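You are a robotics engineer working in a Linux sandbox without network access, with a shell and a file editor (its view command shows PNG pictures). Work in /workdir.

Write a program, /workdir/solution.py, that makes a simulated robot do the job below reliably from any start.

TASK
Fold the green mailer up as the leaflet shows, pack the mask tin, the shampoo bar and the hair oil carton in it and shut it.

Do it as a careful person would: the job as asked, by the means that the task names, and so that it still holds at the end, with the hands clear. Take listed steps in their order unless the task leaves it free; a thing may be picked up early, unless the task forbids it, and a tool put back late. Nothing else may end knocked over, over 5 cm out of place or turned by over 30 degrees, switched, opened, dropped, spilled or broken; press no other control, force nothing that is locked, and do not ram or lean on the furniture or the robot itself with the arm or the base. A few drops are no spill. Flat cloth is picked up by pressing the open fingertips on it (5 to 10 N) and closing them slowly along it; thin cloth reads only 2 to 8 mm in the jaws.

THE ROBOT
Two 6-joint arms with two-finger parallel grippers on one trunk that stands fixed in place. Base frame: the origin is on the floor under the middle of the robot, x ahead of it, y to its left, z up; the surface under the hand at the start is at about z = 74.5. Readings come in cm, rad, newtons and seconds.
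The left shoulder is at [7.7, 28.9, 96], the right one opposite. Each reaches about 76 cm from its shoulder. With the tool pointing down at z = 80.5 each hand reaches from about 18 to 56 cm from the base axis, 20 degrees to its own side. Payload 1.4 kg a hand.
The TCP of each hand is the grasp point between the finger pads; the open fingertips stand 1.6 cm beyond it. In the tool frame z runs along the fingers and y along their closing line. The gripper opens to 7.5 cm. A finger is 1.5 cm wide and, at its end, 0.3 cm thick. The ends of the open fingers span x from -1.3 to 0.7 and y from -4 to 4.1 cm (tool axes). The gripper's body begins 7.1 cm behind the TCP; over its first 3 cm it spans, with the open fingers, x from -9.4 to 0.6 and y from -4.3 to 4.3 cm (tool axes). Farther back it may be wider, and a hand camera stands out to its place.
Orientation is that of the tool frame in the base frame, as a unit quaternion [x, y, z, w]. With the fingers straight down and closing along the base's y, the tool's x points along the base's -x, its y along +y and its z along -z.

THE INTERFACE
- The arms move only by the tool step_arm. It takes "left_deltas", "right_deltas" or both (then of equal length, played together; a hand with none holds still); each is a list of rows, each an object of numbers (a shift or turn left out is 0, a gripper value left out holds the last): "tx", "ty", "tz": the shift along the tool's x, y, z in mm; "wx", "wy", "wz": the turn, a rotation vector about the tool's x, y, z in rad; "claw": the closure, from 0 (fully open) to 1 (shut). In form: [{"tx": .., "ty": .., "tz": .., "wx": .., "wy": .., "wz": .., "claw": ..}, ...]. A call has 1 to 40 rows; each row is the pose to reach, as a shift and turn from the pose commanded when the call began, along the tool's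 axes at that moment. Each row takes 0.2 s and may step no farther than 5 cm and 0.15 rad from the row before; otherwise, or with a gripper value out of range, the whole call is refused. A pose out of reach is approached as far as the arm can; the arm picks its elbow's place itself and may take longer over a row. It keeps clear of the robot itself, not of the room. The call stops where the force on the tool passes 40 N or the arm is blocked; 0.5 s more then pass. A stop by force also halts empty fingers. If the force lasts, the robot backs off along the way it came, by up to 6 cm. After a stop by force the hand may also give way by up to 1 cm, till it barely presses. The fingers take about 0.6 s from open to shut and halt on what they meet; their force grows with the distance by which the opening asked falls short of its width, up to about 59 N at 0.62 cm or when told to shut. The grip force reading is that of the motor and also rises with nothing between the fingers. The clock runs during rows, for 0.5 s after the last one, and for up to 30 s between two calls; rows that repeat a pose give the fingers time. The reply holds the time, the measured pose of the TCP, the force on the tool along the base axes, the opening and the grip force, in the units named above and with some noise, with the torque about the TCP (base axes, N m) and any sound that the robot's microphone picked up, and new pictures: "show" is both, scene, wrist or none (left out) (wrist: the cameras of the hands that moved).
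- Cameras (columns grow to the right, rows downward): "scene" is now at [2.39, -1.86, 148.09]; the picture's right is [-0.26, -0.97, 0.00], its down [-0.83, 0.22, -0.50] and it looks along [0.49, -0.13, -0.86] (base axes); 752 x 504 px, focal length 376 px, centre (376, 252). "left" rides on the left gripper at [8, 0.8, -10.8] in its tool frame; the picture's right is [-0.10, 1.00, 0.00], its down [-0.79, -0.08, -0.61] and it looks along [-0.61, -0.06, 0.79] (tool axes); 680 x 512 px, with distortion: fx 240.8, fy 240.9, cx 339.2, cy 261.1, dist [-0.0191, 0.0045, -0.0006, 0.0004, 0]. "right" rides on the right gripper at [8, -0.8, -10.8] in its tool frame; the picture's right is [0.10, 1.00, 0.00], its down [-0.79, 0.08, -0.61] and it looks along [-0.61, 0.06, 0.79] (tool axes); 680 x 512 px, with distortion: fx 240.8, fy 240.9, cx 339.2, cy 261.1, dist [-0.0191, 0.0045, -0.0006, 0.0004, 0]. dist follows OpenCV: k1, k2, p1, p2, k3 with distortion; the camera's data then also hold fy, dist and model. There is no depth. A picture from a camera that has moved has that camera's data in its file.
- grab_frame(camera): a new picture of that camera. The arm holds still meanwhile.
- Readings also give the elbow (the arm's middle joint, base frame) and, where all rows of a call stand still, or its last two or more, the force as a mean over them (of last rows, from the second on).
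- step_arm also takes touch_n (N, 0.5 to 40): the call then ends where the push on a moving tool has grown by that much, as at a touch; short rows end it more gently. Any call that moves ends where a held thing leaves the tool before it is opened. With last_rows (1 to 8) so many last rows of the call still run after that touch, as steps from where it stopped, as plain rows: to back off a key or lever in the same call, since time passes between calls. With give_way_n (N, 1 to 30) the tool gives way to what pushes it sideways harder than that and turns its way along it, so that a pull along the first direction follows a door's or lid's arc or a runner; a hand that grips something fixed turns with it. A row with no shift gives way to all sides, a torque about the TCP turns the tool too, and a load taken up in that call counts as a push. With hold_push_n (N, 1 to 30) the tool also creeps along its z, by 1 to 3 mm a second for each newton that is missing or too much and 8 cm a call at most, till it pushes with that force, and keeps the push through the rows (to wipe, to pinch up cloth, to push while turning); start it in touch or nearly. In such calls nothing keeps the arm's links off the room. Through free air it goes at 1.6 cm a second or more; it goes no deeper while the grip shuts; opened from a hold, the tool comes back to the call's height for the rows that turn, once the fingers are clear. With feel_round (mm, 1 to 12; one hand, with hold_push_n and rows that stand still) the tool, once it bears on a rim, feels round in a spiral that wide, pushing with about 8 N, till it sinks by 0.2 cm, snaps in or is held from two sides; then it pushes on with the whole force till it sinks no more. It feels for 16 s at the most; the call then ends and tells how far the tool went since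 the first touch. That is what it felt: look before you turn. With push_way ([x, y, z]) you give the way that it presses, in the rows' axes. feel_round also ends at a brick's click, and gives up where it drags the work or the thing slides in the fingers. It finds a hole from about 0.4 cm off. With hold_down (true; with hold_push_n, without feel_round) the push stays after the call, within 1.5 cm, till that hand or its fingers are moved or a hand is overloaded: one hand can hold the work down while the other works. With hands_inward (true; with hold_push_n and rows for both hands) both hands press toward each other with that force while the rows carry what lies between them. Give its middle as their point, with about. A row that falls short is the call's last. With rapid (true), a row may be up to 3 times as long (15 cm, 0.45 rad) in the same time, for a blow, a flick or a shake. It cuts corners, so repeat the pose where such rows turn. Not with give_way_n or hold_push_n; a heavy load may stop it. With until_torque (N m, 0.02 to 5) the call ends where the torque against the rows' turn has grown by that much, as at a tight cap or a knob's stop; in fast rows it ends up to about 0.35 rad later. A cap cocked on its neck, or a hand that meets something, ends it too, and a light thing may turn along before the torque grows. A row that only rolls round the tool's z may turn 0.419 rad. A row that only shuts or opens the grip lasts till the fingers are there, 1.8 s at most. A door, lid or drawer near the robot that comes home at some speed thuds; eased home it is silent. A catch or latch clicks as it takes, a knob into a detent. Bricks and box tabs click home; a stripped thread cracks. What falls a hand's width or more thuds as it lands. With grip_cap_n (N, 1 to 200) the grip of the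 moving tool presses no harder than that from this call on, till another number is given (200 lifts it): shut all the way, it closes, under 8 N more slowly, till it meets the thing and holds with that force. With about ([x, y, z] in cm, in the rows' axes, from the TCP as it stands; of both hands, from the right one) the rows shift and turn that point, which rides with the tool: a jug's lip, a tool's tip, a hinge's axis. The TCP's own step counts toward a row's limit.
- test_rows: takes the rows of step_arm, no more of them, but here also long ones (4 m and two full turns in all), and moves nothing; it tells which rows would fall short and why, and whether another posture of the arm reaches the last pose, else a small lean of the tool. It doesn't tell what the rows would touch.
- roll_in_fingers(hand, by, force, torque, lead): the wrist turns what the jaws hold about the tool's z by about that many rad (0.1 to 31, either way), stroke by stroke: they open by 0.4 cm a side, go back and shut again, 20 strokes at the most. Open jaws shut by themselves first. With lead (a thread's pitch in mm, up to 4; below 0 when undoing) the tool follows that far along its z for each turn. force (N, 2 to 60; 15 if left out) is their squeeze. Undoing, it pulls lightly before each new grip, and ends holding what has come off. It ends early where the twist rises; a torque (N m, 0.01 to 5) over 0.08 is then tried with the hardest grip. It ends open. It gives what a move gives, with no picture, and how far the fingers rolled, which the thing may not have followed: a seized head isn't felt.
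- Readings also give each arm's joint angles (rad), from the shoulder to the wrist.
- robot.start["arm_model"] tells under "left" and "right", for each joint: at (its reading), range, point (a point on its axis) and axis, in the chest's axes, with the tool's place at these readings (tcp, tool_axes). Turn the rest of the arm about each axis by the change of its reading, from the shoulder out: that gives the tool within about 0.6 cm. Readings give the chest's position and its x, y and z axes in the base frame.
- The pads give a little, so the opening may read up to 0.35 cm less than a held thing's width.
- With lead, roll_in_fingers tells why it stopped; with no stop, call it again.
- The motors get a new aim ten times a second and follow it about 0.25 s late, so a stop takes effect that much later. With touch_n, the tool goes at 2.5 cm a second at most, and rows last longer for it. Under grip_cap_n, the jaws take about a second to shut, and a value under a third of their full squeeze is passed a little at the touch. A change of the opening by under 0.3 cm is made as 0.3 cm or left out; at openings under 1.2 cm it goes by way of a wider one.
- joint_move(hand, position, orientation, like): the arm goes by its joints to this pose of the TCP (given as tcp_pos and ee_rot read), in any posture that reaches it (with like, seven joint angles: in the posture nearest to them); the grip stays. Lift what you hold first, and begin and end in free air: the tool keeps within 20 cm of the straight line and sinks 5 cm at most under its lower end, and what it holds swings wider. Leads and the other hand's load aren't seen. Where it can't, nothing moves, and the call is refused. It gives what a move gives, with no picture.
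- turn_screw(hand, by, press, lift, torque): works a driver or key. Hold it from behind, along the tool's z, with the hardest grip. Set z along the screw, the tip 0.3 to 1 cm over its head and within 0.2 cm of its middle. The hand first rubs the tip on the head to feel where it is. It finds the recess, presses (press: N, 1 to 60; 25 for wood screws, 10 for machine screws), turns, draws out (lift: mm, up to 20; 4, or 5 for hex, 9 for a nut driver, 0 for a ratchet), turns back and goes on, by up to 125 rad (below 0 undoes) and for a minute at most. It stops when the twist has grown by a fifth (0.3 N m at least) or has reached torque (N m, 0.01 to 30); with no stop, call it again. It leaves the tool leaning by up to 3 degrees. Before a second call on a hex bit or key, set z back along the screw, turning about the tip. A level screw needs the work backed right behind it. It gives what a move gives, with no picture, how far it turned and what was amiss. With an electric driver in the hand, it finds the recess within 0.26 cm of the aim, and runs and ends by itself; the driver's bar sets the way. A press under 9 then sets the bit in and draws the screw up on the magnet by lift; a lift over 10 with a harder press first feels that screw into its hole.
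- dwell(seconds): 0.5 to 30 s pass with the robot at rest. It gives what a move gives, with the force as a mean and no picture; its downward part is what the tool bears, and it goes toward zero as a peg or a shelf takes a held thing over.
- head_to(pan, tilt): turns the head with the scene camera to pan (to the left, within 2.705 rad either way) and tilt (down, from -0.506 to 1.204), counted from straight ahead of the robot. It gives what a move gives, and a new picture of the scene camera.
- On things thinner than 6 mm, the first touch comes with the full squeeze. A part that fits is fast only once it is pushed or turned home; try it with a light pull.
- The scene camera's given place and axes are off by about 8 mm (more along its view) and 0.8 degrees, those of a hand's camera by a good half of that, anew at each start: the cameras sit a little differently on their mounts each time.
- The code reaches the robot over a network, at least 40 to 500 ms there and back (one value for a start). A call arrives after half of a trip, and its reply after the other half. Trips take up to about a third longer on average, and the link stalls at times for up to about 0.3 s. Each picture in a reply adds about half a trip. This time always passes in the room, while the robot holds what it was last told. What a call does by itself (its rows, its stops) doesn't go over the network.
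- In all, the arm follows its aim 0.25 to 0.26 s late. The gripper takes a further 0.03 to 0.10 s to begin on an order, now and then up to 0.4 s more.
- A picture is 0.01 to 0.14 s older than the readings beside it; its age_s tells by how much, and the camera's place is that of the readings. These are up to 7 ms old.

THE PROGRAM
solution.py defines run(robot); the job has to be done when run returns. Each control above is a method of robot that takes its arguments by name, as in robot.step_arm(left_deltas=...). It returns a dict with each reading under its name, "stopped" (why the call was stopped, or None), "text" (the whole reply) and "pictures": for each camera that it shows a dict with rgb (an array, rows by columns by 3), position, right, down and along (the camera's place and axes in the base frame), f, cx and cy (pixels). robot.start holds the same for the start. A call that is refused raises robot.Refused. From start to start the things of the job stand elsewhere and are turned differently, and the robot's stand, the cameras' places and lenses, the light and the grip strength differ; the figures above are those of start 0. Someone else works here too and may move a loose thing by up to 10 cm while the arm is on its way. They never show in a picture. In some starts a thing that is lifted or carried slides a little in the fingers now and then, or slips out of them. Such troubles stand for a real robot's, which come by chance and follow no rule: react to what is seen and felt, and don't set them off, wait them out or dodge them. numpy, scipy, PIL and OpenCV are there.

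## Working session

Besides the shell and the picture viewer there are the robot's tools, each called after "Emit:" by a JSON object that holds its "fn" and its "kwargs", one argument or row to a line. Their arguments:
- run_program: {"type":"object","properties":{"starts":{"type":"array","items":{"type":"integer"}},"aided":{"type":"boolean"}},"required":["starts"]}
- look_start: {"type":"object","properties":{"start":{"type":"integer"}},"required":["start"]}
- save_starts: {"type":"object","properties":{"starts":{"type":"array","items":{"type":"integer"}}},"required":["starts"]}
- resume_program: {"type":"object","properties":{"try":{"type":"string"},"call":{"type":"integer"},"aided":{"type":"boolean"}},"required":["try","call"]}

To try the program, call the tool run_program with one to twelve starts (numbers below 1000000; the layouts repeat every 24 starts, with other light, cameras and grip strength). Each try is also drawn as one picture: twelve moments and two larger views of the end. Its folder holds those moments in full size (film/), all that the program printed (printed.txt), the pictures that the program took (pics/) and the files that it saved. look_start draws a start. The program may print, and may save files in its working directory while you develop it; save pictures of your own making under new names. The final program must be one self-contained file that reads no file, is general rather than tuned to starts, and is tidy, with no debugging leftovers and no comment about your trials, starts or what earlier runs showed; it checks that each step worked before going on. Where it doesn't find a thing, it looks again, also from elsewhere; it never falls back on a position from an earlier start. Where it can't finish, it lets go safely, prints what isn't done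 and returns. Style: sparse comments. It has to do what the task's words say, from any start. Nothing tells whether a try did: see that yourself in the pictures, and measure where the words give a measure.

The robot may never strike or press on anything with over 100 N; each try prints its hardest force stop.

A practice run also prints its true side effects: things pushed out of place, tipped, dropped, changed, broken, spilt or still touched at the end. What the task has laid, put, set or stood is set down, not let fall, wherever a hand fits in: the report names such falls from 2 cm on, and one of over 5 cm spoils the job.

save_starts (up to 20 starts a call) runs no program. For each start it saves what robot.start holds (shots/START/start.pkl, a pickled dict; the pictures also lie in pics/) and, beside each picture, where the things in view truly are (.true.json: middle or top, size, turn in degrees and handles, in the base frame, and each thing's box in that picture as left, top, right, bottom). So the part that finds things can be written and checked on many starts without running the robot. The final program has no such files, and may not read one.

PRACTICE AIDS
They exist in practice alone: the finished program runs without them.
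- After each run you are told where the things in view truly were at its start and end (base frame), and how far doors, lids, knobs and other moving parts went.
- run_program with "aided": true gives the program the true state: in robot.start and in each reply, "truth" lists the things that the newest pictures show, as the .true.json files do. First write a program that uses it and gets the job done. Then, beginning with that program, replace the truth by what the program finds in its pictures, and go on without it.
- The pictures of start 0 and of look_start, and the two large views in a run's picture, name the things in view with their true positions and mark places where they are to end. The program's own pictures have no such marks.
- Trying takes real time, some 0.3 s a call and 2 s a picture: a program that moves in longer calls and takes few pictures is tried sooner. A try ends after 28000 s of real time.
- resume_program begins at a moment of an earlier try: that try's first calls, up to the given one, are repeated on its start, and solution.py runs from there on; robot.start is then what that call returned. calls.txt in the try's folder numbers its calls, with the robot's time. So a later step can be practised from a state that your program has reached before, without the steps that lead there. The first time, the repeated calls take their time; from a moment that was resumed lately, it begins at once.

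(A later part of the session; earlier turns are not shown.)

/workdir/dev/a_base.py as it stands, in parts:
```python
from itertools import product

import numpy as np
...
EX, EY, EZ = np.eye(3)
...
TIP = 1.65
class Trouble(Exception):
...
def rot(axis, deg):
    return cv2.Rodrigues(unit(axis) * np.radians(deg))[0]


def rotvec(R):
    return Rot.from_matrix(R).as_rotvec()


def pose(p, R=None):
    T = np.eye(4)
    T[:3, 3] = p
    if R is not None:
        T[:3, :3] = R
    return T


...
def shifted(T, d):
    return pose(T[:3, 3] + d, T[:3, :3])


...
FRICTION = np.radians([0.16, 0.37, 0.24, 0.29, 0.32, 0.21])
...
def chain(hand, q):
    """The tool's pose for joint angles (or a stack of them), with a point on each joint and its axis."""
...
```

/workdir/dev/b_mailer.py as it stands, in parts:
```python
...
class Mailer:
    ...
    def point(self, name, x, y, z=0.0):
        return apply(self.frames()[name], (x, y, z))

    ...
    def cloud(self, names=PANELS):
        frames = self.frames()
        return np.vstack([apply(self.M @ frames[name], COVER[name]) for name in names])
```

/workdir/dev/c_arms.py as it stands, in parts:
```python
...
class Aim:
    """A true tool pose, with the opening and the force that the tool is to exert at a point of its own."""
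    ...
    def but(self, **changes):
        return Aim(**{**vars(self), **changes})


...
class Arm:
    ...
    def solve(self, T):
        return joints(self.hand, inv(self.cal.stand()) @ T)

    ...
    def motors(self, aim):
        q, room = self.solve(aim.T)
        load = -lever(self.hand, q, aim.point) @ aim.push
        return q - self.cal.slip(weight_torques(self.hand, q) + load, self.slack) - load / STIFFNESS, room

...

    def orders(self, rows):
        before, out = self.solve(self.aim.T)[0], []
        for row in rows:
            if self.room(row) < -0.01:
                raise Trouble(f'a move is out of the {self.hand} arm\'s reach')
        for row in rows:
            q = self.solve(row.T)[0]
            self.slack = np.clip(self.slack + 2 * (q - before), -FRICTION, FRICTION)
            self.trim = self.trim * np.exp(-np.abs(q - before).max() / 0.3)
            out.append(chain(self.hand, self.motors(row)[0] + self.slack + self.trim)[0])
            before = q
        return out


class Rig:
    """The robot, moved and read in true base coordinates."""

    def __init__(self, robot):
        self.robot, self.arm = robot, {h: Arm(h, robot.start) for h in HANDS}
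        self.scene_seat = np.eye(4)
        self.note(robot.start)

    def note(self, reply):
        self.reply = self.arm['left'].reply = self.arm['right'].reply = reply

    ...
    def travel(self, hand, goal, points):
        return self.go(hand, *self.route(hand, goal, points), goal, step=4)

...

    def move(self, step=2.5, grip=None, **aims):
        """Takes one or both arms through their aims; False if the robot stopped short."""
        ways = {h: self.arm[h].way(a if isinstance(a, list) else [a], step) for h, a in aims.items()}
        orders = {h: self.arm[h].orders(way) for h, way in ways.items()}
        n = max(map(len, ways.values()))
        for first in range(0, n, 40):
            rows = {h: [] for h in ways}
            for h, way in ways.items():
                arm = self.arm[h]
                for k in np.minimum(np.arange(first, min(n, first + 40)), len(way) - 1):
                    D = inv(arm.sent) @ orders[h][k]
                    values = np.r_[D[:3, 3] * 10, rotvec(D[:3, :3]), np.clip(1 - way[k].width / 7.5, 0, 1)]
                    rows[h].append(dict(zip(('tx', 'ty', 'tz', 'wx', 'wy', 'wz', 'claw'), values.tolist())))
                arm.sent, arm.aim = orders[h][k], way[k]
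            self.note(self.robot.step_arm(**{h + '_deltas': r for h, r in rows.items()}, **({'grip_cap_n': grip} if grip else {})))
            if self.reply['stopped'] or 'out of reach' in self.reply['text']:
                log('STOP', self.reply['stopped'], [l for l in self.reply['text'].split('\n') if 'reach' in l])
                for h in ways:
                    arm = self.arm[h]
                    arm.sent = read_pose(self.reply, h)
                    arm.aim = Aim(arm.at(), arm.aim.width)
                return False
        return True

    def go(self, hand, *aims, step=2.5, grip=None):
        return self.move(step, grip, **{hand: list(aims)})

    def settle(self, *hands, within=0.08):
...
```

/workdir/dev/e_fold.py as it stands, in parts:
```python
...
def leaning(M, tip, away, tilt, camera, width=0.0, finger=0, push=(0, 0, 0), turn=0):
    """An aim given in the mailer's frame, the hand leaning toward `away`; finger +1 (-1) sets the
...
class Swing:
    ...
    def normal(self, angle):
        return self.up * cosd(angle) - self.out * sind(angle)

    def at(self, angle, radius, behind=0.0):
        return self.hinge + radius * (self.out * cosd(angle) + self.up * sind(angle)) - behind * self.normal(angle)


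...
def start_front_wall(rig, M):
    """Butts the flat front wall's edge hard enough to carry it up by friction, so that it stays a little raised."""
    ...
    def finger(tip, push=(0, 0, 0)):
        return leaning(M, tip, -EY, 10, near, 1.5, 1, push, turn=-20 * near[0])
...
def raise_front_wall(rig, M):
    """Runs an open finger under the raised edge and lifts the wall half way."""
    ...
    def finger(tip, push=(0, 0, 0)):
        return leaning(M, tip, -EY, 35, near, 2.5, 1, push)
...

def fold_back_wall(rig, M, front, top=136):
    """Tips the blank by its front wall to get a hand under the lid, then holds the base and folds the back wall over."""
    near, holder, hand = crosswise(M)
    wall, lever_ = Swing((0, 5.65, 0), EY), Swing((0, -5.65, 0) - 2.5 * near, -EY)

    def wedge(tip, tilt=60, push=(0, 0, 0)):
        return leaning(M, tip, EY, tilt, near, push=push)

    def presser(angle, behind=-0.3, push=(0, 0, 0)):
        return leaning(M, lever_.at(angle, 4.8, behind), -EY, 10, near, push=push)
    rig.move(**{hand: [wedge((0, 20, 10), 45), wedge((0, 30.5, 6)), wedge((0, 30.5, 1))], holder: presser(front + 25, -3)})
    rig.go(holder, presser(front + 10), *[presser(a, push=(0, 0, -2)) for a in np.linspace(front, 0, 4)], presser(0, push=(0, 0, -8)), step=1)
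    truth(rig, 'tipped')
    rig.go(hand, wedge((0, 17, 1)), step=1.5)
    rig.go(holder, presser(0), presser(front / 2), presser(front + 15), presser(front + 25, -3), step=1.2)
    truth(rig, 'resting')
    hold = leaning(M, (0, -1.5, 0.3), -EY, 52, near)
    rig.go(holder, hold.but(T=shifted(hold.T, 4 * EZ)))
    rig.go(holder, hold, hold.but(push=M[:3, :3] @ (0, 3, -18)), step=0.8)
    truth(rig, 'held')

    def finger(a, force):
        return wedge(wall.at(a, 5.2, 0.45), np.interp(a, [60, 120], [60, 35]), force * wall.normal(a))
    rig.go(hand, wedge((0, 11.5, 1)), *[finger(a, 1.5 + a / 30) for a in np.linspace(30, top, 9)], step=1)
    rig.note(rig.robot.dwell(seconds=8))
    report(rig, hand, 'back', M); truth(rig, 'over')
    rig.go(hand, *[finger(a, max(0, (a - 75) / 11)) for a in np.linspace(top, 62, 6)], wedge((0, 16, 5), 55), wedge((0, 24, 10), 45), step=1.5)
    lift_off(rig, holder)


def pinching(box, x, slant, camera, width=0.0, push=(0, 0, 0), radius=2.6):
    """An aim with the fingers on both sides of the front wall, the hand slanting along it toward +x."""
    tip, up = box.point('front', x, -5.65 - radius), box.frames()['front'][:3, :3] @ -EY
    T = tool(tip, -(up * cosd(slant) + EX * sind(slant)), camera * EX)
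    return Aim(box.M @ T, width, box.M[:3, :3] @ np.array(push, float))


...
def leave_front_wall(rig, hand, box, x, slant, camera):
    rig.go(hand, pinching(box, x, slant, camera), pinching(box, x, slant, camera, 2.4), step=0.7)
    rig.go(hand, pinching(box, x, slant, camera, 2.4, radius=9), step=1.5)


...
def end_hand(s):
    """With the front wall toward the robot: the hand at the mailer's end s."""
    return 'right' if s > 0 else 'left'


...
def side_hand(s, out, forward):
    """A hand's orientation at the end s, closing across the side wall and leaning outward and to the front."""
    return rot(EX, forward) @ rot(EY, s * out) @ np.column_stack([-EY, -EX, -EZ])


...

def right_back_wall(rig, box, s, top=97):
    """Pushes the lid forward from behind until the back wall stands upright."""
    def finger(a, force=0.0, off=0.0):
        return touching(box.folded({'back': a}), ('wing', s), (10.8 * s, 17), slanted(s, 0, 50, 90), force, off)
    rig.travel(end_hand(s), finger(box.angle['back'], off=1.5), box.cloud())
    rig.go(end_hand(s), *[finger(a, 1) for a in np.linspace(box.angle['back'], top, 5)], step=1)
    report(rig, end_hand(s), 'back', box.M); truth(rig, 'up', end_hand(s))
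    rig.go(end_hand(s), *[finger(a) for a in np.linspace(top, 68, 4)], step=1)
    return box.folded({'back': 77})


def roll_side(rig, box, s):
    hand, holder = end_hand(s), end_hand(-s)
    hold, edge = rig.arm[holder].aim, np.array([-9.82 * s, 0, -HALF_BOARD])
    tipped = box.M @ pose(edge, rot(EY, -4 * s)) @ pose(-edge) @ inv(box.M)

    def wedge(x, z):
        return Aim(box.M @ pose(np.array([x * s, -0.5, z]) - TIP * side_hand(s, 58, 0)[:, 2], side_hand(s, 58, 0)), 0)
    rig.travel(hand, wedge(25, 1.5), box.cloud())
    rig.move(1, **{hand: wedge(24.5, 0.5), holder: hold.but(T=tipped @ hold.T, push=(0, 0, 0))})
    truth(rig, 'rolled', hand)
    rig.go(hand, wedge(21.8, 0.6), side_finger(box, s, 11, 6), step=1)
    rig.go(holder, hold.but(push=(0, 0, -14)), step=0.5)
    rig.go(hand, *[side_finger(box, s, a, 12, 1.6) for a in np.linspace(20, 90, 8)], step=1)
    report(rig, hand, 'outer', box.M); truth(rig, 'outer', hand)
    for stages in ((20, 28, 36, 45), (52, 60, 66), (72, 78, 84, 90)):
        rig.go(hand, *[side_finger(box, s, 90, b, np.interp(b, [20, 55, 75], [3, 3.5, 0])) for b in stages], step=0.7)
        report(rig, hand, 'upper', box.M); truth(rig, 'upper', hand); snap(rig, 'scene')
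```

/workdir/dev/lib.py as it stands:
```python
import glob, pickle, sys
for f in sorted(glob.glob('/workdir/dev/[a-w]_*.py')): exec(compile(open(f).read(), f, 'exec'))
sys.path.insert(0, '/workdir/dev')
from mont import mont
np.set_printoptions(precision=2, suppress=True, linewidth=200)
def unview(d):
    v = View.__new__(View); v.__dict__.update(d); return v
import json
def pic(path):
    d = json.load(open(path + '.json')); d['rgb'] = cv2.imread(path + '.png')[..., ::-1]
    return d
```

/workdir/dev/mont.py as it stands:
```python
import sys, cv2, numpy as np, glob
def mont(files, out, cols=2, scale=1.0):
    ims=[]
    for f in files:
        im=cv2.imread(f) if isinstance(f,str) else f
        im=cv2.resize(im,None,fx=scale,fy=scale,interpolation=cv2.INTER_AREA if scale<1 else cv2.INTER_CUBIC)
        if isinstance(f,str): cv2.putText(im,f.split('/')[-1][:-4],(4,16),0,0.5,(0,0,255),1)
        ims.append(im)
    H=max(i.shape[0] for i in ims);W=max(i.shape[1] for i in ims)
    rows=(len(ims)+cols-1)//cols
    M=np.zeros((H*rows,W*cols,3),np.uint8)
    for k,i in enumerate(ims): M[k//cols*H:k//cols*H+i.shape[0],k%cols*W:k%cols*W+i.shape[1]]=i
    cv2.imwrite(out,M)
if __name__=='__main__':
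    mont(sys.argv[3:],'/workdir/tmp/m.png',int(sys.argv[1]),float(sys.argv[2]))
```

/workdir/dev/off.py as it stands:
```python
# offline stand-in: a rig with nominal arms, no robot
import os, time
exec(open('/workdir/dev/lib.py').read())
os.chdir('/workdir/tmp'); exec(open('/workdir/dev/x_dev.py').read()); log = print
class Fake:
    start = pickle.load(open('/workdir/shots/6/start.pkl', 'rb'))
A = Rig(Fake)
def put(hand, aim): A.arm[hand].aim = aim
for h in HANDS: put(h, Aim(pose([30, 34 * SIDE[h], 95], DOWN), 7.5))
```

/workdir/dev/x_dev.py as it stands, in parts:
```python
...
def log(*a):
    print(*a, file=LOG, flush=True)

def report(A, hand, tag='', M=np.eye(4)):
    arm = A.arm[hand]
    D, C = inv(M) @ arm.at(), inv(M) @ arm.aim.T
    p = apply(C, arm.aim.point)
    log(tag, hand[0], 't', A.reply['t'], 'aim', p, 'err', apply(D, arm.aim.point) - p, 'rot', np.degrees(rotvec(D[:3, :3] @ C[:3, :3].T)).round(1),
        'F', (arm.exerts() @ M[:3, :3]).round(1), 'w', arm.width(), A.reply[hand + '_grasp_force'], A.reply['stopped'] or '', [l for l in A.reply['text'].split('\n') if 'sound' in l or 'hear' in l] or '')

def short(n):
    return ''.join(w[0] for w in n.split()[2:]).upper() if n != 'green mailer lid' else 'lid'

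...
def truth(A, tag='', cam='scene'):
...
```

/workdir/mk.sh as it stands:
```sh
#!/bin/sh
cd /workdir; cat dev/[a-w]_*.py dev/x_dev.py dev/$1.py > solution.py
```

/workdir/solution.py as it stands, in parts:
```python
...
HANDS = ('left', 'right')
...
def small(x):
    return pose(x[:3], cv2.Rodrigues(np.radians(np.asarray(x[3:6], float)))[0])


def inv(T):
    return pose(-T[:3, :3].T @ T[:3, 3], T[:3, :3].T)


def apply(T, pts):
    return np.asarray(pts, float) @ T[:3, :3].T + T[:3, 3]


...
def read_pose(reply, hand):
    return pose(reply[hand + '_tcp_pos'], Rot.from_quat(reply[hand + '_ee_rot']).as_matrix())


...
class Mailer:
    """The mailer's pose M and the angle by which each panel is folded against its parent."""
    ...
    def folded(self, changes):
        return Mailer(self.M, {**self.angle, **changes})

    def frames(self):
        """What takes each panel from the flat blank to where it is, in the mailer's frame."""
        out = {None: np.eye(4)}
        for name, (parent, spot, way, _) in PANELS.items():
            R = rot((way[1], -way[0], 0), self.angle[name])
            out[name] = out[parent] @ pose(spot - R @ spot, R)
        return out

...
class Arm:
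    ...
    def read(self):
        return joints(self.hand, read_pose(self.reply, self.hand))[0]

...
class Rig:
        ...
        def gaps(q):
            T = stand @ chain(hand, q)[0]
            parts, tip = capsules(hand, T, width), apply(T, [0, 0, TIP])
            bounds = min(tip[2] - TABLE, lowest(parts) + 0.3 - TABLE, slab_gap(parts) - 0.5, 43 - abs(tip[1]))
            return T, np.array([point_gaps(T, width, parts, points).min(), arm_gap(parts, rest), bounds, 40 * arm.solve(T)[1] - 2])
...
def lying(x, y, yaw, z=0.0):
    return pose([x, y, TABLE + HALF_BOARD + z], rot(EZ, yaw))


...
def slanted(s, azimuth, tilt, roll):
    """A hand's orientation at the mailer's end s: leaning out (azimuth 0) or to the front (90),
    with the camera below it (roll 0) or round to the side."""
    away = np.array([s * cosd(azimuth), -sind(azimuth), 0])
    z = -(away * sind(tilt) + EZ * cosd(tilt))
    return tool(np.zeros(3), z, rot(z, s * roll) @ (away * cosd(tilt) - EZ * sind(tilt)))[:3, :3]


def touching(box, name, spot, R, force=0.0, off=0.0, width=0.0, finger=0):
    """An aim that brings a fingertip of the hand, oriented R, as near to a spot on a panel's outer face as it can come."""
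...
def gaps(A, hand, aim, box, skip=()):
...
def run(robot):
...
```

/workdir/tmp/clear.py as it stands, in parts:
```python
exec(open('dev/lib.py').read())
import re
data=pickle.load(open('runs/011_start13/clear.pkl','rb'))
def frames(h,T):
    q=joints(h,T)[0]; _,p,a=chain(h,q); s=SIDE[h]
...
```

```bash
cd /workdir && ./lg; tail -1 $(ls -d runs/*/|tail -1)calls.txt
```

```text
165 453.2 s step_arm
```

```bash
cd /workdir && cat > dry <<'EOF'
#!/usr/bin/env python3
# dry-runs solution.py against a stand-in robot that just follows its rows
import os, sys, pickle
os.chdir('/workdir/tmp')
src = open('/workdir/solution.py').read()
exec(compile(src, '/workdir/solution.py', 'exec'))
class Fake:
    def __init__(s):
        s.start = s.r = dict(pickle.load(open('/workdir/shots/6/start.pkl', 'rb')))
    def step_arm(s, **k):
        for h in HANDS:
            if h + '_deltas' in k:
                row = k[h + '_deltas'][-1]
                s.put(h, read_pose(s.r, h) @ small(np.r_[np.array([row[c] for c in ('tx', 'ty', 'tz')]) / 10, np.degrees([row[c] for c in ('wx', 'wy', 'wz')])]))
                s.r[h + '_width'] = 7.5 * (1 - row['claw'])
        s.r['t'] += 0.5 + 0.2 * len(next(v for v in k.values() if isinstance(v, list)))
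        s.r['stopped'] = None
        return s.r
    def put(s, h, T): s.r[h + '_tcp_pos'], s.r[h + '_ee_rot'] = T[:3, 3], Rot.from_matrix(T[:3, :3]).as_quat()
    def dwell(s, **k): return s.r
    def grab_frame(s, **k): return s.r
R = Fake(); _load = load
def load(A, path):
    d = _load(A, path)
    for h in HANDS: R.put(h, A.arm[h].sent)
    return d
def true_box(A, G, box=None, *a, **k): return box
def save(*a, **k): pass
run(R)
print('dry ok', R.r['t'])
EOF
chmod +x dry
cat > tmp/t1.py <<'EOF'
exec(open('/workdir/dev/off.py').read())
box = Mailer(lying(44, 0, -90), {'back':60, 'front':88, **{(k,s):90 for k in ('front ear','back ear') for s in (1,-1)}})
s=-1
for o in ((0,55,0),(0,55,45),(10,58,0),(0,58,60),(-10,55,20)):
  for a in (60,97):
    b=box.folded({'back':a}); aim=touching(b, ('wing', s), (11.5 * s, 15.5), slanted(s, *o))
    print(o,a, apply(inv(b.M @ b.frames()['wing',s]) @ aim.T, aim.point)[2].round(1), gaps(A,'left',aim,b,[('wing',s)]))
EOF
python3 tmp/t1.py
```

```text
(0, 55, 0) 60 -6.4 room -0.05 slab 17.9 low 3.8 arm 44.8 | tuck=2.0 lid=2.5 back=6.4
(0, 55, 0) 97 -1.8 room 0.58 slab 24.4 low 8.5 arm 40.6 | tuck=2.0 lid=2.4 back=3.8
(0, 55, 45) 60 -3.6 room -0.12 slab 17.8 low 6.5 arm 46.9 | back=3.0 back ear-=3.1 lid=3.3
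(0, 55, 45) 97 -1.3 room 0.58 slab 23.3 low 9.6 arm 43.1 | lid=2.1 back=3.7 back ear-=3.9
(10, 58, 0) 60 -6.8 room 0.34 slab 21.2 low 2.9 arm 45.1 | tuck=2.2 lid=2.5 outer-=6.8
(10, 58, 0) 97 -2.5 room 0.59 slab 24.8 low 7.8 arm 40.9 | lid=2.4 tuck=2.6 back=3.4
(0, 58, 60) 60 -2.8 room -0.12 slab 17.7 low 6.8 arm 46.5 | lid=2.5 back=3.2 back ear-=3.5
(0, 58, 60) 97 -1.0 room 0.53 slab 23.0 low 9.6 arm 43.0 | lid=2.0 back=3.6 back ear-=3.8
(-10, 55, 20) 60 -4.3 room -0.42 slab 17.8 low 5.1 arm 44.9 | tuck=1.8 lid=2.7 back=4.3
(-10, 55, 20) 97 -0.8 room 0.38 slab 22.7 low 8.6 arm 40.9 | lid=2.4 tuck=3.1 back=3.7
```

```bash
cd /workdir && python3 - <<'EOF'
s=open('dev/e_fold.py').read()
a=s.index('def right_back_wall'); b=s.index('def roll_side')
s=s[:a]+'''def right_back_wall(rig, box, s, top=92):
    """Takes a back ear between the fingers and rolls the back wall upright by it."""
    hand = end_hand(s)

    def grip(a, width=0.0, up=0.0):
        stage = box.folded({'back': a})
        R = rot(EX, a - 90) @ side_hand(s, 0, 38)
        return Aim(box.M @ pose(stage.point(('back ear', s), 12.4 * s, 9) - (TIP + up) * R[:, 2], R), width)
    start = box.angle['back']
    rig.travel(hand, grip(start, 3, 6), box.cloud())
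    rig.go(hand, grip(start, 3), grip(start), step=1)
    rig.go(hand, *[grip(a) for a in np.linspace(start, top, 5)], step=0.7)
    report(rig, hand, 'back', box.M); truth(rig, 'up', hand)
    rig.go(hand, grip(top, 3), grip(top - 6, 3, 6), step=1)
    return box.folded({'back': 77})


'''+s[b:]
open('dev/e_fold.py','w').write(s)
EOF
./mk.sh e1; ./dry
```

```text
dry ok 44.9
```

Emit:
{"fn": "resume_program", "kwargs": {
  "try": "034_start6",
  "call": 161,
  "aided": true
}}

```text
start 6: the program ran to its end; ended at 500 s after 28 calls; force stops 0; side effects: mailer front is still touched; mailer left side is still touched; mailer left inner is still touched; picture: runs/036_start6/film.png
truly, at the start (base frame, cm): green mailer middle [44.0, -8.5, 74.6], turned -1.0 degrees; mask tin middle [52.8, -29.9, 75.7], turned -41.0 degrees; green mailer inside top [44.0, -8.1, 74.8], turned -1.0 degrees; shampoo bar middle [34.7, 27.6, 75.5], turned -108.0 degrees; hair oil carton middle [59.1, 24.8, 75.6], turned -104.0 degrees; green mailer left lid wing middle [33.1, 9.1, 74.6], turned to 0.0 degrees (shut 90.0, open 0.0); green mailer left back ear middle [32.0, 0.3, 74.6], turned to 0.0 degrees (shut 90.0, open 0.0); green mailer tuck flap middle [44.2, 17.2, 74.6], turned to -0.0 degrees (shut 90.0, open 0.0); green mailer lid middle [44.1, 9.0, 74.6], turned to -0.0 degrees (shut 90.0, open 0.0); green mailer left front ear middle [31.9, -17.0, 74.6], turned to -0.0 degrees (shut 90.0, open 0.0); green mailer left outer wall middle [31.0, -8.4, 74.6], turned to -0.0 degrees (shut 90.0, open 0.0); green mailer left wall top middle [27.5, -8.3, 74.6], turned to 0.0 degrees (shut 90.0, open 0.0); green mailer left inner wall middle [24.0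, -8.3, 74.6], turned to 0.0 degrees (shut 90.0, open 0.0); green mailer back wall middle [44.0, 0.3, 74.6], turned to -0.0 degrees (shut 90.0, open 0.0); green mailer front wall middle [43.9, -17.3, 74.6], turned to 0.0 degrees (shut 90.0, open 0.0); green mailer right lid wing middle [55.1, 8.9, 74.6], turned to 0.0 degrees (shut 90.0, open 0.0)
truly, at the end (base frame, cm): green mailer middle [44.0, -1.6, 74.6], turned -94.0 degrees; green mailer inside top [44.4, -1.6, 74.8], turned -94.0 degrees; shampoo bar middle [34.7, 27.6, 75.5], turned -108.0 degrees; hair oil carton middle [59.1, 24.8, 75.6], turned -104.0 degrees; green mailer left inner wall middle [44.6, 7.6, 78.2], turned to 124.0 degrees (shut 90.0, open 0.0); green mailer left outer wall middle [44.7, 8.2, 77.8], turned to 90.5 degrees (shut 90.0, open 0.0); green mailer left front ear middle [41.5, 8.1, 77.7], turned to 90.0 degrees (shut 90.0, open 0.0); green mailer left wall top middle [44.7, 7.9, 81.2], turned to 54.6 degrees (shut 90.0, open 0.0); green mailer right front ear middle [40.2, -10.5, 77.7], turned to 98.7 degrees (shut 90.0, open 0.0); green mailer left back ear middle [48.5, 7.6, 78.1], turned to 90.0 degrees (shut 90.0, open 0.0); green mailer front wall middle [38.3, -1.2, 77.8], turned to 88.7 degrees (shut 90.0, open 0.0); green mailer right outer wall middle [43.2, -14.6, 74.7], turned to 0.8 degrees (shut 90.0, open 0.0); green mailer right back ear middle [47.2, -11.5, 78.1], turned to 85.4 degrees (shut 90.0, open 0.0); green mailer left lid wing middle [52.9, 8.9, 86.2], turned to -0.1 degrees (shut 90.0, open 0.0); green mailer back wall middle [50.3, -2.0, 77.7], turned to 77.9 degrees (shut 90.0, open 0.0); green mailer right wall top middle [43.0, -18.0, 74.7], turned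 to 0.0 degrees (shut 90.0, open 0.0)
truly, parts that move: green mailer left lid wing turns from 90 (shut) to 0 (open) degrees: 0 at the start, -0.1 to 0 on the way, -0.1 at the end; green mailer left back ear turns from 90 (shut) to 0 (open) degrees: 0 at the start, 0 to 95.4 on the way, 90 at the end; green mailer tuck flap turns from 90 (shut) to 0 (open) degrees: -0 at the start, -0 to -0 on the way, -0 at the end; green mailer lid turns from 90 (shut) to 0 (open) degrees: -0 at the start, -0 to 0.1 on the way, -0 at the end; green mailer left front ear turns from 90 (shut) to 0 (open) degrees: -0 at the start, -0 to 98 on the way, 90 at the end; green mailer left outer wall turns from 90 (shut) to 0 (open) degrees: -0 at the start, -0 to 90.6 on the way, 90.5 at the end; green mailer left wall top turns from 90 (shut) to 0 (open) degrees: 0 at the start, 0 to 70.6 on the way, 54.6 at the end; green mailer left inner wall turns from 90 (shut) to 0 (open) degrees: 0 at the start, 0 to 124.2 on the way, 124 at the end
```

```bash
cd /workdir && ./lg; tail -1 $(ls -d runs/*/|tail -1)calls.txt
```

```text
back l t 462.3 aim [-9.84  2.65  3.25] err [ 0.14  0.01 -0.1 ] rot [-0.2 -0.2 -0.5] F [-0.3 -0.4  0.6] w 0.23 52.8  
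    up (43.8, -1.1, 74.7, -93.0, 0) BW=90 FW=89 LBE=89 LFE=98 RBE=85 RFE=99
    released (43.8, -1.1, 74.6, -93.0, 0) BW=78 FW=88 LBE=83 LFE=98 RBE=85 RFE=99
saved held t 465.3
    rolled (43.9, -1.2, 75.3, -92.0, 4) BW=77 FW=88 LFE=98 RBE=85 RFE=99 ROW=4
outer l t 488.2 aim [-8.06 -0.5  11.61] err [ 0.03 -0.27 -0.31] rot [-0.6 -0.  -0.1] F [ 0.7 -0.4  0.2] w 0.38 0.0  
    outer (43.9, -1.5, 74.6, -93.0, 0) FW=89 LBE=91 LFE=98 LIW=9 LOW=91 LWT=11 RBE=85 RFE=99 ROW=1
upper l t 492.3 aim [-4.45 -0.5   7.2 ] err [ 0.19 -0.58 -0.38] rot [-1.4 -0.2 -0.8] F [-0.5  0.7 -2.6] w 7.11 0.7  
    upper FW=89 LBE=95 LFE=98 LIW=24 LOW=88 LWT=71 RBE=85 RFE=99 ROW=1
upper l t 495.1 aim [-5.3  -0.5   3.62] err [-0.06 -0.05  0.18] rot [ 0.2 -0.1  0.2] F [-0.7  0.7 -2.2] w 4.52 0.3  
    upper BW=76 FW=89 LBE=89 LFE=98 LIW=78 LOW=88 LWT=57 RBE=85 RFE=99 ROW=1
upper l t 497.4 aim [-7.35 -0.5   1.43] err [0.53 0.52 1.87] rot [ 2.2 -0.3 -0.1] F [  3.2   7.7 -11.4] w 1.56 28.1  
    upper (44.0, -1.6, 74.6, -94.0, 0) BW=77 FW=89 LBE=90 LFE=91 LIW=116 LOW=90 LWT=51 RBE=85 RFE=99 ROW=1
shut l t 499.2 aim [-7.35 -0.5   1.43] err [0.25 0.51 1.78] rot [ 2.1 -0.2 -0.3] F [  3.    6.8 -10.2] w 0.84 53.9  
    shut BW=78 FW=89 LBE=90 LFE=90 LIW=124 LOW=90 LWT=54 RBE=85 RFE=99 ROW=1
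_joint angles: [0.464, 0.532, 0.0, 2.059, 0.218, 1.018, -0.953]
right_elbow: [19.83, -23.11, 118.7]
left joints allow a turn about the tool's z of: [2.618, -1.571]
chest position: [-0.04, -0.01, 96.0]
chest axes: [[1.0, 0.0, 0.0005], [0.0, 1.0, 0.0], [-0.0005, 0.0, 1.0]]
head pan, tilt: [0.0, 1.051]
saved shut t 499.2
189 499.5 s grab_frame
```

```bash
cd /workdir
ls runs/036_start6/pics/*.png | tail -9 | xargs -n1 basename | tr '\n' ' '; f=($(ls runs/036_start6/pics/*scene.png | tail -3)); l=($(ls runs/036_start6/pics/*left.png)); python3 dev/mont.py 2 0.9 ${f[0]} ${f[2]} ${l[1]} ${l[-1]}
```

```text
221_left.png 226_left.png 228_left.png 229_scene.png 231_left.png 232_scene.png 234_left.png 235_scene.png 237_left.png 
```

View /workdir/tmp/m.png

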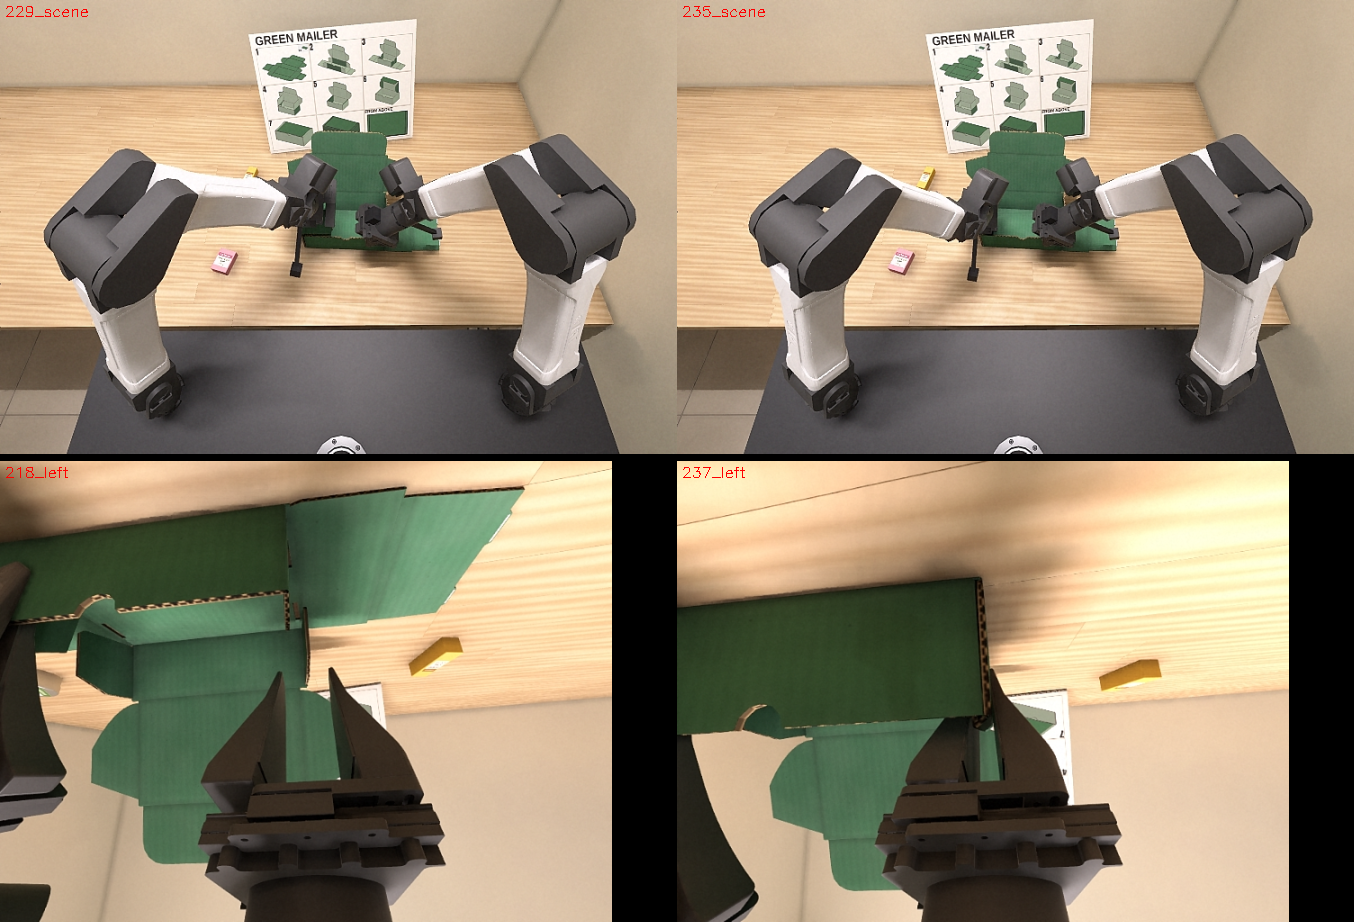

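```bash
cd /workdir && python3 - <<'EOF'
s=open('dev/x_dev.py').read()
s=s.replace("[l for l in A.reply['text'].split('\\n') if 'sound' in l or 'hear' in l] or '')","'')")
s=s.replace("def report(", '''_note = Rig.note
def noting(self, reply):
    _note(self, reply)
    for k, v in reply.items():
        if 'sound' in k or 'hear' in k: log('SOUND', reply['t'], k, v)
Rig.note = noting

def report(''',1)
open('dev/x_dev.py','w').write(s)
EOF
cat > dev/e1.py <<'EOF'


def run(robot):
    A = Rig(robot)
    d = load(A, '036_start6/shut'); G = d['G']
    box = Mailer(G @ lying(44, -1.6, -94), d['angle']).folded({('outer', -1): 90, ('top', -1): 90, ('inner', -1): 90})
    def clamp(width=0, z=3.0, push=0): return Aim(box.M @ pose(np.array([-9.5, -0.5, z]) - TIP * side_hand(-1, 0, 40)[:, 2], side_hand(-1, 0, 40)), width, (0, 0, -push))
    A.go('left', clamp(1.2), step=0.5); truth(A, 'eased', 'left')
    leave_front_wall(A, 'right', box, 5, 38, 1); truth(A, 'left front', 'left')
    def grip(a, width=0.0, up=0.0, s=1):
        stage = box.folded({'back': a})
        R = rot(EX, a - 90) @ side_hand(s, 0, 38)
        return Aim(box.M @ pose(stage.point(('back ear', s), 12.4 * s, 9) - (TIP + up) * R[:, 2], R), width)
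    A.travel('right', grip(78, 3, 6), box.cloud())
    A.go('right', grip(78, 3), grip(78), step=1)
    A.go('right', *[grip(a) for a in np.linspace(78, 92, 5)], step=0.7)
    report(A, 'right', 'back', box.M); truth(A, 'up', 'left')
    A.go('left', clamp(1.3, 1.8), step=0.5); report(A, 'left', 'down', box.M); truth(A, 'down', 'left')
    A.go('left', clamp(0, 1.8), step=0.5); report(A, 'left', 'shut', box.M); truth(A, 'shut', 'left')
    A.go('left', clamp(0, 1.8, 15), step=0.5); report(A, 'left', 'press', box.M); truth(A, 'press', 'left')
    A.go('left', clamp(0, 1.8), clamp(3, 1.8), step=0.5); truth(A, 'open', 'left')
    save(A, 'open', G=G, M=box.M, angle=box.angle)
EOF
./mk.sh e1; ./dry
```

```text
dry ok 26.599999999999998
```

Emit:
{"fn": "resume_program", "kwargs": {
  "try": "036_start6",
  "call": 189,
  "aided": true
}}

```text
start 6: the program ran to its end; ended at 536 s after 17 calls; force stops 0; side effects: mailer left side is still touched; mailer left inner is still touched; picture: runs/037_start6/film.png
truly, at the start (base frame, cm): green mailer middle [44.0, -8.5, 74.6], turned -1.0 degrees; mask tin middle [52.8, -29.9, 75.7], turned -41.0 degrees; green mailer inside top [44.0, -8.1, 74.8], turned -1.0 degrees; shampoo bar middle [34.7, 27.6, 75.5], turned -108.0 degrees; hair oil carton middle [59.1, 24.8, 75.6], turned -104.0 degrees; green mailer left lid wing middle [33.1, 9.1, 74.6], turned to 0.0 degrees (shut 90.0, open 0.0); green mailer left back ear middle [32.0, 0.3, 74.6], turned to 0.0 degrees (shut 90.0, open 0.0); green mailer tuck flap middle [44.2, 17.2, 74.6], turned to -0.0 degrees (shut 90.0, open 0.0); green mailer lid middle [44.1, 9.0, 74.6], turned to -0.0 degrees (shut 90.0, open 0.0); green mailer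 left front ear middle [31.9, -17.0, 74.6], turned to -0.0 degrees (shut 90.0, open 0.0); green mailer left outer wall middle [31.0, -8.4, 74.6], turned to -0.0 degrees (shut 90.0, open 0.0); green mailer left wall top middle [27.5, -8.3, 74.6], turned to 0.0 degrees (shut 90.0, open 0.0); green mailer left inner wall middle [24.0, -8.3, 74.6], turned to 0.0 degrees (shut 90.0, open 0.0); green mailer back wall middle [44.0, 0.3, 74.6], turned to -0.0 degrees (shut 90.0, open 0.0); green mailer front wall middle [43.9, -17.3, 74.6], turned to 0.0 degrees (shut 90.0, open 0.0); green mailer right lid wing middle [55.1, 8.9, 74.6], turned to 0.0 degrees (shut 90.0, open 0.0)
truly, at the end (base frame, cm): green mailer middle [44.7, -1.0, 74.6], turned -93.0 degrees; mask tin middle [52.8, -29.9, 75.7], turned -41.0 degrees; green mailer inside top [45.1, -1.0, 74.8], turned -93.0 degrees; shampoo bar middle [34.7, 27.6, 75.5], turned -108.0 degrees; hair oil carton middle [59.1, 24.8, 75.6], turned -104.0 degrees; green mailer left inner wall middle [45.2, 7.1, 78.6], turned to 104.2 degrees (shut 90.0, open 0.0); green mailer left outer wall middle [45.3, 8.9, 77.8], turned to 89.1 degrees (shut 90.0, open 0.0); green mailer left front ear middle [41.5, 8.7, 78.1], turned to 89.3 degrees (shut 90.0, open 0.0); green mailer right back ear middle [47.9, -11.1, 78.0], turned to 80.5 degrees (shut 90.0, open 0.0); green mailer left wall top middle [45.2, 8.7, 81.2], turned to 51.1 degrees (shut 90.0, open 0.0); green mailer left back ear middle [48.9, 8.3, 78.0], turned to 89.3 degrees (shut 90.0, open 0.0); green mailer right front ear middle [40.4, -10.0, 78.1], turned to 95.4 degrees (shut 90.0, open 0.0); green mailer right outer wall middle [44.0, -14.0, 74.7], turned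 to 0.0 degrees (shut 90.0, open 0.0); green mailer right wall top middle [43.8, -17.4, 74.7], turned to 0.0 degrees (shut 90.0, open 0.0); green mailer right lid wing middle [51.8, -12.4, 86.3], turned to -0.0 degrees (shut 90.0, open 0.0); green mailer front wall middle [38.5, -0.6, 77.7], turned to 79.0 degrees (shut 90.0, open 0.0)
truly, parts that move: green mailer left lid wing turns from 90 (shut) to 0 (open) degrees: 0 at the start, -0.1 to 0 on the way, -0.1 at the end; green mailer left back ear turns from 90 (shut) to 0 (open) degrees: 0 at the start, 0 to 95.4 on the way, 89.3 at the end; green mailer tuck flap turns from 90 (shut) to 0 (open) degrees: -0 at the start, -0 to -0 on the way, -0 at the end; green mailer lid turns from 90 (shut) to 0 (open) degrees: -0 at the start, -0 to 0.1 on the way, -0 at the end; green mailer left front ear turns from 90 (shut) to 0 (open) degrees: -0 at the start, -0 to 98 on the way, 89.3 at the end; green mailer left outer wall turns from 90 (shut) to 0 (open) degrees: -0 at the start, -0 to 90.6 on the way, 89.1 at the end; green mailer left wall top turns from 90 (shut) to 0 (open) degrees: 0 at the start, 0 to 70.6 on the way, 51.1 at the end; green mailer left inner wall turns from 90 (shut) to 0 (open) degrees: 0 at the start, 0 to 124.2 on the way, 104.2 at the end
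```

```bash
cd /workdir && ./lg; tail -1 $(ls -d runs/*/|tail -1)calls.txt
```

```text
    eased (44.0, -1.6, 74.6, -94.0, 0) BW=79 FW=89 LBE=90 LFE=90 LIW=123 LOW=90 LWT=46 RBE=85 RFE=99 ROW=1
STOP stopped in row 12 (left hand): the held thing left the tool; the commanded pose is now the measured one []
    left front BW=80 FW=83 LBE=90 LFE=90 LIW=121 LOW=90 LWT=52 RBE=85 RFE=95
STOP stopped in row 1 (left hand): the held thing left the tool; the commanded pose is now the measured one []
back r t 520.8 aim [9.73 2.64 3.25] err [-1.15  1.14  2.32] rot [3.2 2.1 0.4] F [-0.3  3.6 -7.3] w 0.0 37.4  
    up (45.1, -1.6, 74.7, -88.0, 0) FW=82 LBE=90 LFE=90 LIW=120 LOW=90 LWT=56 RBE=95 RFE=95
down l t 522.4 aim [-7.45 -0.5   1.8 ] err [0.2  0.72 1.1 ] rot [ 2.2 -0.8  0.7] F [ 0.8  1.4 -3.7] w 1.22 1.9  
    down (45.3, -1.6, 74.6, -88.0, 0) FW=82 LBE=90 LFE=90 LIW=119 LOW=90 LWT=58 RBE=95 RFE=95
shut l t 524.2 aim [-7.45 -0.5   1.8 ] err [-0.11  0.95  1.12] rot [ 2.4 -0.8  1.7] F [ 0.8  0.8 -3.1] w 0.84 51.0  
    shut (45.0, -1.5, 74.8, -92.0, 1) FW=82 LBE=90 LFE=90 LIW=120 LOW=90 LWT=59 RBE=86 RFE=95
press l t 529.6 aim [-9.5 -0.5  1.8] err [0.37 0.93 1.  ] rot [ 2.6 -1.1  0.8] F [  0.4   0.9 -16.8] w 0.84 51.1  
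    press (44.8, -1.6, 74.7, -93.0, 0) BW=82 LBE=90 LFE=90 LIW=120 LOW=90 LWT=60 RBE=86 RFE=95
    open (44.7, -1.0, 74.6, -93.0, 0) FW=79 LBE=89 LFE=89 LIW=104 LOW=89 LWT=51 RBE=80 RFE=95
saved open t 535.6
206 535.9 s grab_frame
```

```bash
cd /workdir
python3 - <<'EOF'
s=open('dev/c_arms.py').read()
a=s.index('    def move(self'); b=s.index('    def go(self')
s=s[:a]+'''    def move(self, step=2.5, grip=None, **aims):
        """Takes one or both arms through their aims; False if the robot stopped short."""
        ways = {h: self.arm[h].way(a if isinstance(a, list) else [a], step) for h, a in aims.items()}
        for hand, way in ways.items():
            if min(map(self.arm[hand].room, way)) < -0.01:
                raise Trouble(f'a move is out of the {hand} arm\\'s reach')
        while ways:
            count, start = min(40, max(map(len, ways.values()))), {h: self.arm[h].aim for h in HANDS}
            parts = {h: (way + way[-1:] * count)[:count] for h, way in ways.items()}
            rows = {h + '_deltas': self.arm[h].rows(part) for h, part in parts.items()}
            self.note(self.robot.step_arm(**rows, **({'grip_cap_n': grip} if grip else {})))
            why = self.reply['stopped'] or 'out of reach' * ('out of reach' in self.reply['text'])
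            if not why:
                ways = {h: way[count:] for h, way in ways.items() if way[count:]}
                continue
            log('STOP', self.reply['t'], why)
            for arm in self.arm.values():
                arm.sent = read_pose(self.reply, arm.hand)
                arm.aim = Aim(arm.at(), arm.aim.width)
            if 'left the tool' not in why or self.carrying:
                return False
            done = int(re.search(r'row (\\d+)', why)[1]) - 1
            left = {h: ways[h][min(done, len(ways[h]) - 1):] if h in ways else [start[h]] for h in HANDS}
            ways = {h: self.arm[h].way(way[:1], step) + way[1:] for h, way in left.items()}
        return True

'''+s[b:]
a=s.index('    def orders(self'); b=s.index('class Rig')
s=s[:a]+'''    def rows(self, aims):
        """The rows of one call that lead through the aims."""
        start, before, out = inv(self.sent), self.solve(self.aim.T)[0], []
        for self.aim in aims:
            q = self.solve(self.aim.T)[0]
            self.slack = np.clip(self.slack + 2 * (q - before), -FRICTION, FRICTION)
            self.trim = self.trim * np.exp(-np.abs(q - before).max() / 0.3)
            self.sent, before = chain(self.hand, self.motors(self.aim)[0] + self.slack + self.trim)[0], q
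            D = start @ self.sent
            values = np.r_[D[:3, 3] * 10, rotvec(D[:3, :3]), np.clip(1 - self.aim.width / 7.5, 0, 1)]
            out.append(dict(zip(('tx', 'ty', 'tz', 'wx', 'wy', 'wz', 'claw'), values.tolist())))
        return out


'''+s[b:]
s=s.replace("        self.scene_seat = np.eye(4)\n","        self.scene_seat, self.carrying = np.eye(4), False\n")
open('dev/c_arms.py','w').write(s)
s=open('dev/a_base.py').read()
s=s.replace("from itertools import product\n","import re\nfrom itertools import product\n")
open('dev/a_base.py','w').write(s)

s=open('dev/e_fold.py').read()
a=s.index("    def finger(a, force):\n        return wedge(wall.at(a, 5.2"); b=s.index("def pinching")
s=s[:a]+'''    def finger(a, force, along=0):
        return wedge(wall.at(a, 5.2, 0.45), np.interp(a, [60, 120], [60, 35]), force * wall.normal(a + along))
    rig.go(hand, wedge((0, 11.5, 1)), *[finger(a, 1.5 + a / 30) for a in np.linspace(30, 122, 8)], finger(132, 8.5, 30), step=1)
    rig.go(holder, hold, hold.but(T=shifted(hold.T, -3 * hold.T[:3, 2])), leaning(M, (0, -21, 13), -EY, 52, near), step=2)
    report(rig, hand, 'alone', M); truth(rig, 'alone')
    for a in np.linspace(132, top, 4)[1:]:
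        rig.go(hand, finger(a, 9, max(0, 162 - a)), step=0.5)
        report(rig, hand, 'more', M); truth(rig, 'more')
    rig.note(rig.robot.dwell(seconds=8))
    report(rig, hand, 'back', M); truth(rig, 'over')
    rig.go(hand, *[finger(a, max(0, (a - 100) / 9), max(0, 162 - a)) for a in np.linspace(top, 80, 7)], wedge((0, 16, 5), 55), wedge((0, 24, 10), 45), step=1)


'''+s[b:]
s=s.replace("def fold_back_wall(rig, M, front, top=136):","def fold_back_wall(rig, M, front, top=162):")
open('dev/e_fold.py','w').write(s)
EOF
cat > dev/e1.py <<'EOF'


def run(robot):
    A = Rig(robot)
    M = load(A, '021_start6/cal')['M']
    G = M @ inv(lying(44.0, -8.5, -0.7))
    start_front_wall(A, M)
    raise_front_wall(A, M)
    d = truth(A, 'half')
    save(A, 'half', M=M, G=G)
    fold_back_wall(A, M, d.get('FW', 40))
    box = true_box(A, G, Mailer(M), 'back done'); save(A, 'back', G=G, M=box.M, angle=box.angle)
EOF
./mk.sh e1; ./dry
```

```text
dry ok 70.2
```

Emit:
{"fn": "resume_program", "kwargs": {
  "try": "021_start6",
  "call": 64,
  "aided": true
}}

```text
start 6: the program ran to its end; ended at 206 s after 33 calls; force stops 0; side effects: none; picture: runs/038_start6/film.png
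truly, at the start (base frame, cm): green mailer middle [44.0, -8.5, 74.6], turned -1.0 degrees; mask tin middle [52.8, -29.9, 75.7], turned -41.0 degrees; green mailer inside top [44.0, -8.1, 74.8], turned -1.0 degrees; shampoo bar middle [34.7, 27.6, 75.5], turned -108.0 degrees; hair oil carton middle [59.1, 24.8, 75.6], turned -104.0 degrees; green mailer left lid wing middle [33.1, 9.1, 74.6], turned to 0.0 degrees (shut 90.0, open 0.0); green mailer left back ear middle [32.0, 0.3, 74.6], turned to 0.0 degrees (shut 90.0, open 0.0); green mailer tuck flap middle [44.2, 17.2, 74.6], turned to -0.0 degrees (shut 90.0, open 0.0); green mailer lid middle [44.1, 9.0, 74.6], turned to -0.0 degrees (shut 90.0, open 0.0); green mailer left front ear middle [31.9, -17.0, 74.6], turned to -0.0 degrees (shut 90.0, open 0.0); green mailer left outer wall middle [31.0, -8.4, 74.6], turned to -0.0 degrees (shut 90.0, open 0.0); green mailer left wall top middle [27.5, -8.3, 74.6], turned to 0.0 degrees (shut 90.0, open 0.0); green mailer left inner wall middle [24.0, -8.3, 74.6], turned to 0.0 degrees (shut 90.0, open 0.0); green mailer back wall middle [44.0, 0.3, 74.6], turned to -0.0 degrees (shut 90.0, open 0.0); green mailer front wall middle [43.9, -17.3, 74.6], turned to 0.0 degrees (shut 90.0, open 0.0); green mailer right lid wing middle [55.1, 8.9, 74.6], turned to 0.0 degrees (shut 90.0, open 0.0)
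truly, at the end (base frame, cm): green mailer middle [43.9, -11.0, 74.6], turned -1.0 degrees; mask tin middle [52.8, -29.9, 75.7], turned -41.0 degrees; green mailer inside top [43.9, -10.6, 74.8], turned -1.0 degrees; shampoo bar middle [34.7, 27.6, 75.5], turned -108.0 degrees; hair oil carton middle [59.1, 24.8, 75.6], turned -104.0 degrees; green mailer front wall middle [43.7, -19.3, 76.2], turned to 30.8 degrees (shut 90.0, open 0.0); green mailer lid middle [44.0, -3.7, 86.3], turned to 0.5 degrees (shut 90.0, open 0.0); green mailer right front ear middle [55.7, -19.5, 76.2], turned to 0.0 degrees (shut 90.0, open 0.0); green mailer left front ear middle [31.7, -18.9, 76.2], turned to -0.0 degrees (shut 90.0, open 0.0); green mailer tuck flap middle [44.1, -2.6, 94.5], turned to 0.7 degrees (shut 90.0, open 0.0); green mailer back wall middle [44.0, -4.9, 77.8], turned to 81.9 degrees (shut 90.0, open 0.0); green mailer left lid wing middle [33.0, -3.5, 86.4], turned to -0.0 degrees (shut 90.0, open 0.0); green mailer right lid wing middle [55.1, -3.9, 86.4], turned to 0.0 degrees (shut 90.0, open 0.0); green mailer left back ear middle [32.0, -4.6, 77.6], turned to -1.2 degrees (shut 90.0, open 0.0); green mailer right back ear middle [56.0, -5.1, 77.6], turned to -1.2 degrees (shut 90.0, open 0.0); green mailer right outer wall middle [56.9, -11.3, 74.7], turned to 0.1 degrees (shut 90.0, open 0.0)
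truly, parts that move: green mailer left lid wing turns from 90 (shut) to 0 (open) degrees: 0 at the start, 0 to 0 on the way, -0 at the end; green mailer left back ear turns from 90 (shut) to 0 (open) degrees: 0 at the start, -9.3 to 0 on the way, -1.2 at the end; green mailer tuck flap turns from 90 (shut) to 0 (open) degrees: -0 at the start, -0 to 1 on the way, 0.7 at the end; green mailer lid turns from 90 (shut) to 0 (open) degrees: -0 at the start, -0 to 10.9 on the way, 0.5 at the end; green mailer left front ear turns from 90 (shut) to 0 (open) degrees: -0 at the start, -0 to -0 on the way, -0 at the end; green mailer left outer wall turns from 90 (shut) to 0 (open) degrees: -0 at the start, -0 to 0.8 on the way, 0 at the end; green mailer left wall top turns from 90 (shut) to 0 (open) degrees: 0 at the start, 0 to 0 on the way, 0 at the end; green mailer left inner wall turns from 90 (shut) to 0 (open) degrees: 0 at the start, 0 to 0 on the way, 0 at the end
```

```bash
cd /workdir && ./lg; tail -1 $(ls -d runs/*/|tail -1)calls.txt
```

```text
flick r t 134.6 aim [  3.   -10.67   3.38] err [-0.96  8.1   1.06] rot [12.6 -0.2  2.8] F [1.3 0.5 4. ] w 1.48 0.0  
raise r t 144.8 aim [ 3.   -5.97  4.99] err [-0.11 -0.12 -0.42] rot [-1.  -0.1  0.4] F [0.3 4.2 2. ] w 2.62 2.1  
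    half (44.0, -8.5, 74.6, 0.0, 0) FW=40
saved half t 150.3
    tipped (43.9, -9.0, 76.7, -1.0, 21) FW=21
    resting (43.9, -8.9, 76.5, -1.0, 18) FW=30
    held (44.0, -8.5, 74.6, -1.0, 0) BW=21 FW=22 LOW=1 TF=1 lid=11
alone l t 183.3 aim [0.   2.5  4.17] err [-0.17  0.2  -1.16] rot [ 1.8 -0.4  0. ] F [-0.1 -1.2 -4.8] w 0.0 41.3  
    alone (44.0, -8.6, 74.6, -1.0, 0) BW=134 FW=30 TF=1 lid=1
more l t 184.9 aim [0.   1.83 3.56] err [-0.17  0.55 -1.02] rot [ 2.  -0.2  0.2] F [-0.  -2.4 -6.2] w 0.0 40.8  
    more (44.0, -9.1, 74.6, -1.0, 0) BW=137 FW=30 LBE=-2 RBE=-2 TF=1
more l t 186.4 aim [0.   1.27 2.84] err [-0.11  0.59 -0.4 ] rot [ 1.7 -0.1  0.3] F [ 0.2 -3.5 -7.6] w 0.0 40.4  
    more (44.1, -9.5, 74.6, -2.0, 0) BW=139 FW=30 LBE=-5 RBE=-5 TF=1 lid=1
more l t 187.9 aim [0.   0.84 2.03] err [-0.06  0.5   0.27] rot [1.3 0.1 0.3] F [ 0.7 -4.6 -9.3] w 0.0 41.0  
    more (44.1, -10.0, 74.6, -2.0, 0) BW=140 FW=30 LBE=-8 RBE=-8 ROW=1 TF=1 lid=1
back l t 196.9 aim [0.   0.84 2.03] err [-0.05  0.48  0.27] rot [1.1 0.  0.4] F [ 0.6 -4.4 -9.1] w 0.0 40.8  
    over BW=141 FW=30 LBE=-9 RBE=-9 ROW=1 TF=1 lid=1
    back done (43.9, -11.0, 74.6, -1.0, 0) BW=82 FW=31 LBE=-1 RBE=-1 TF=1
saved back t 205.2
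97 205.4 s grab_frame
```

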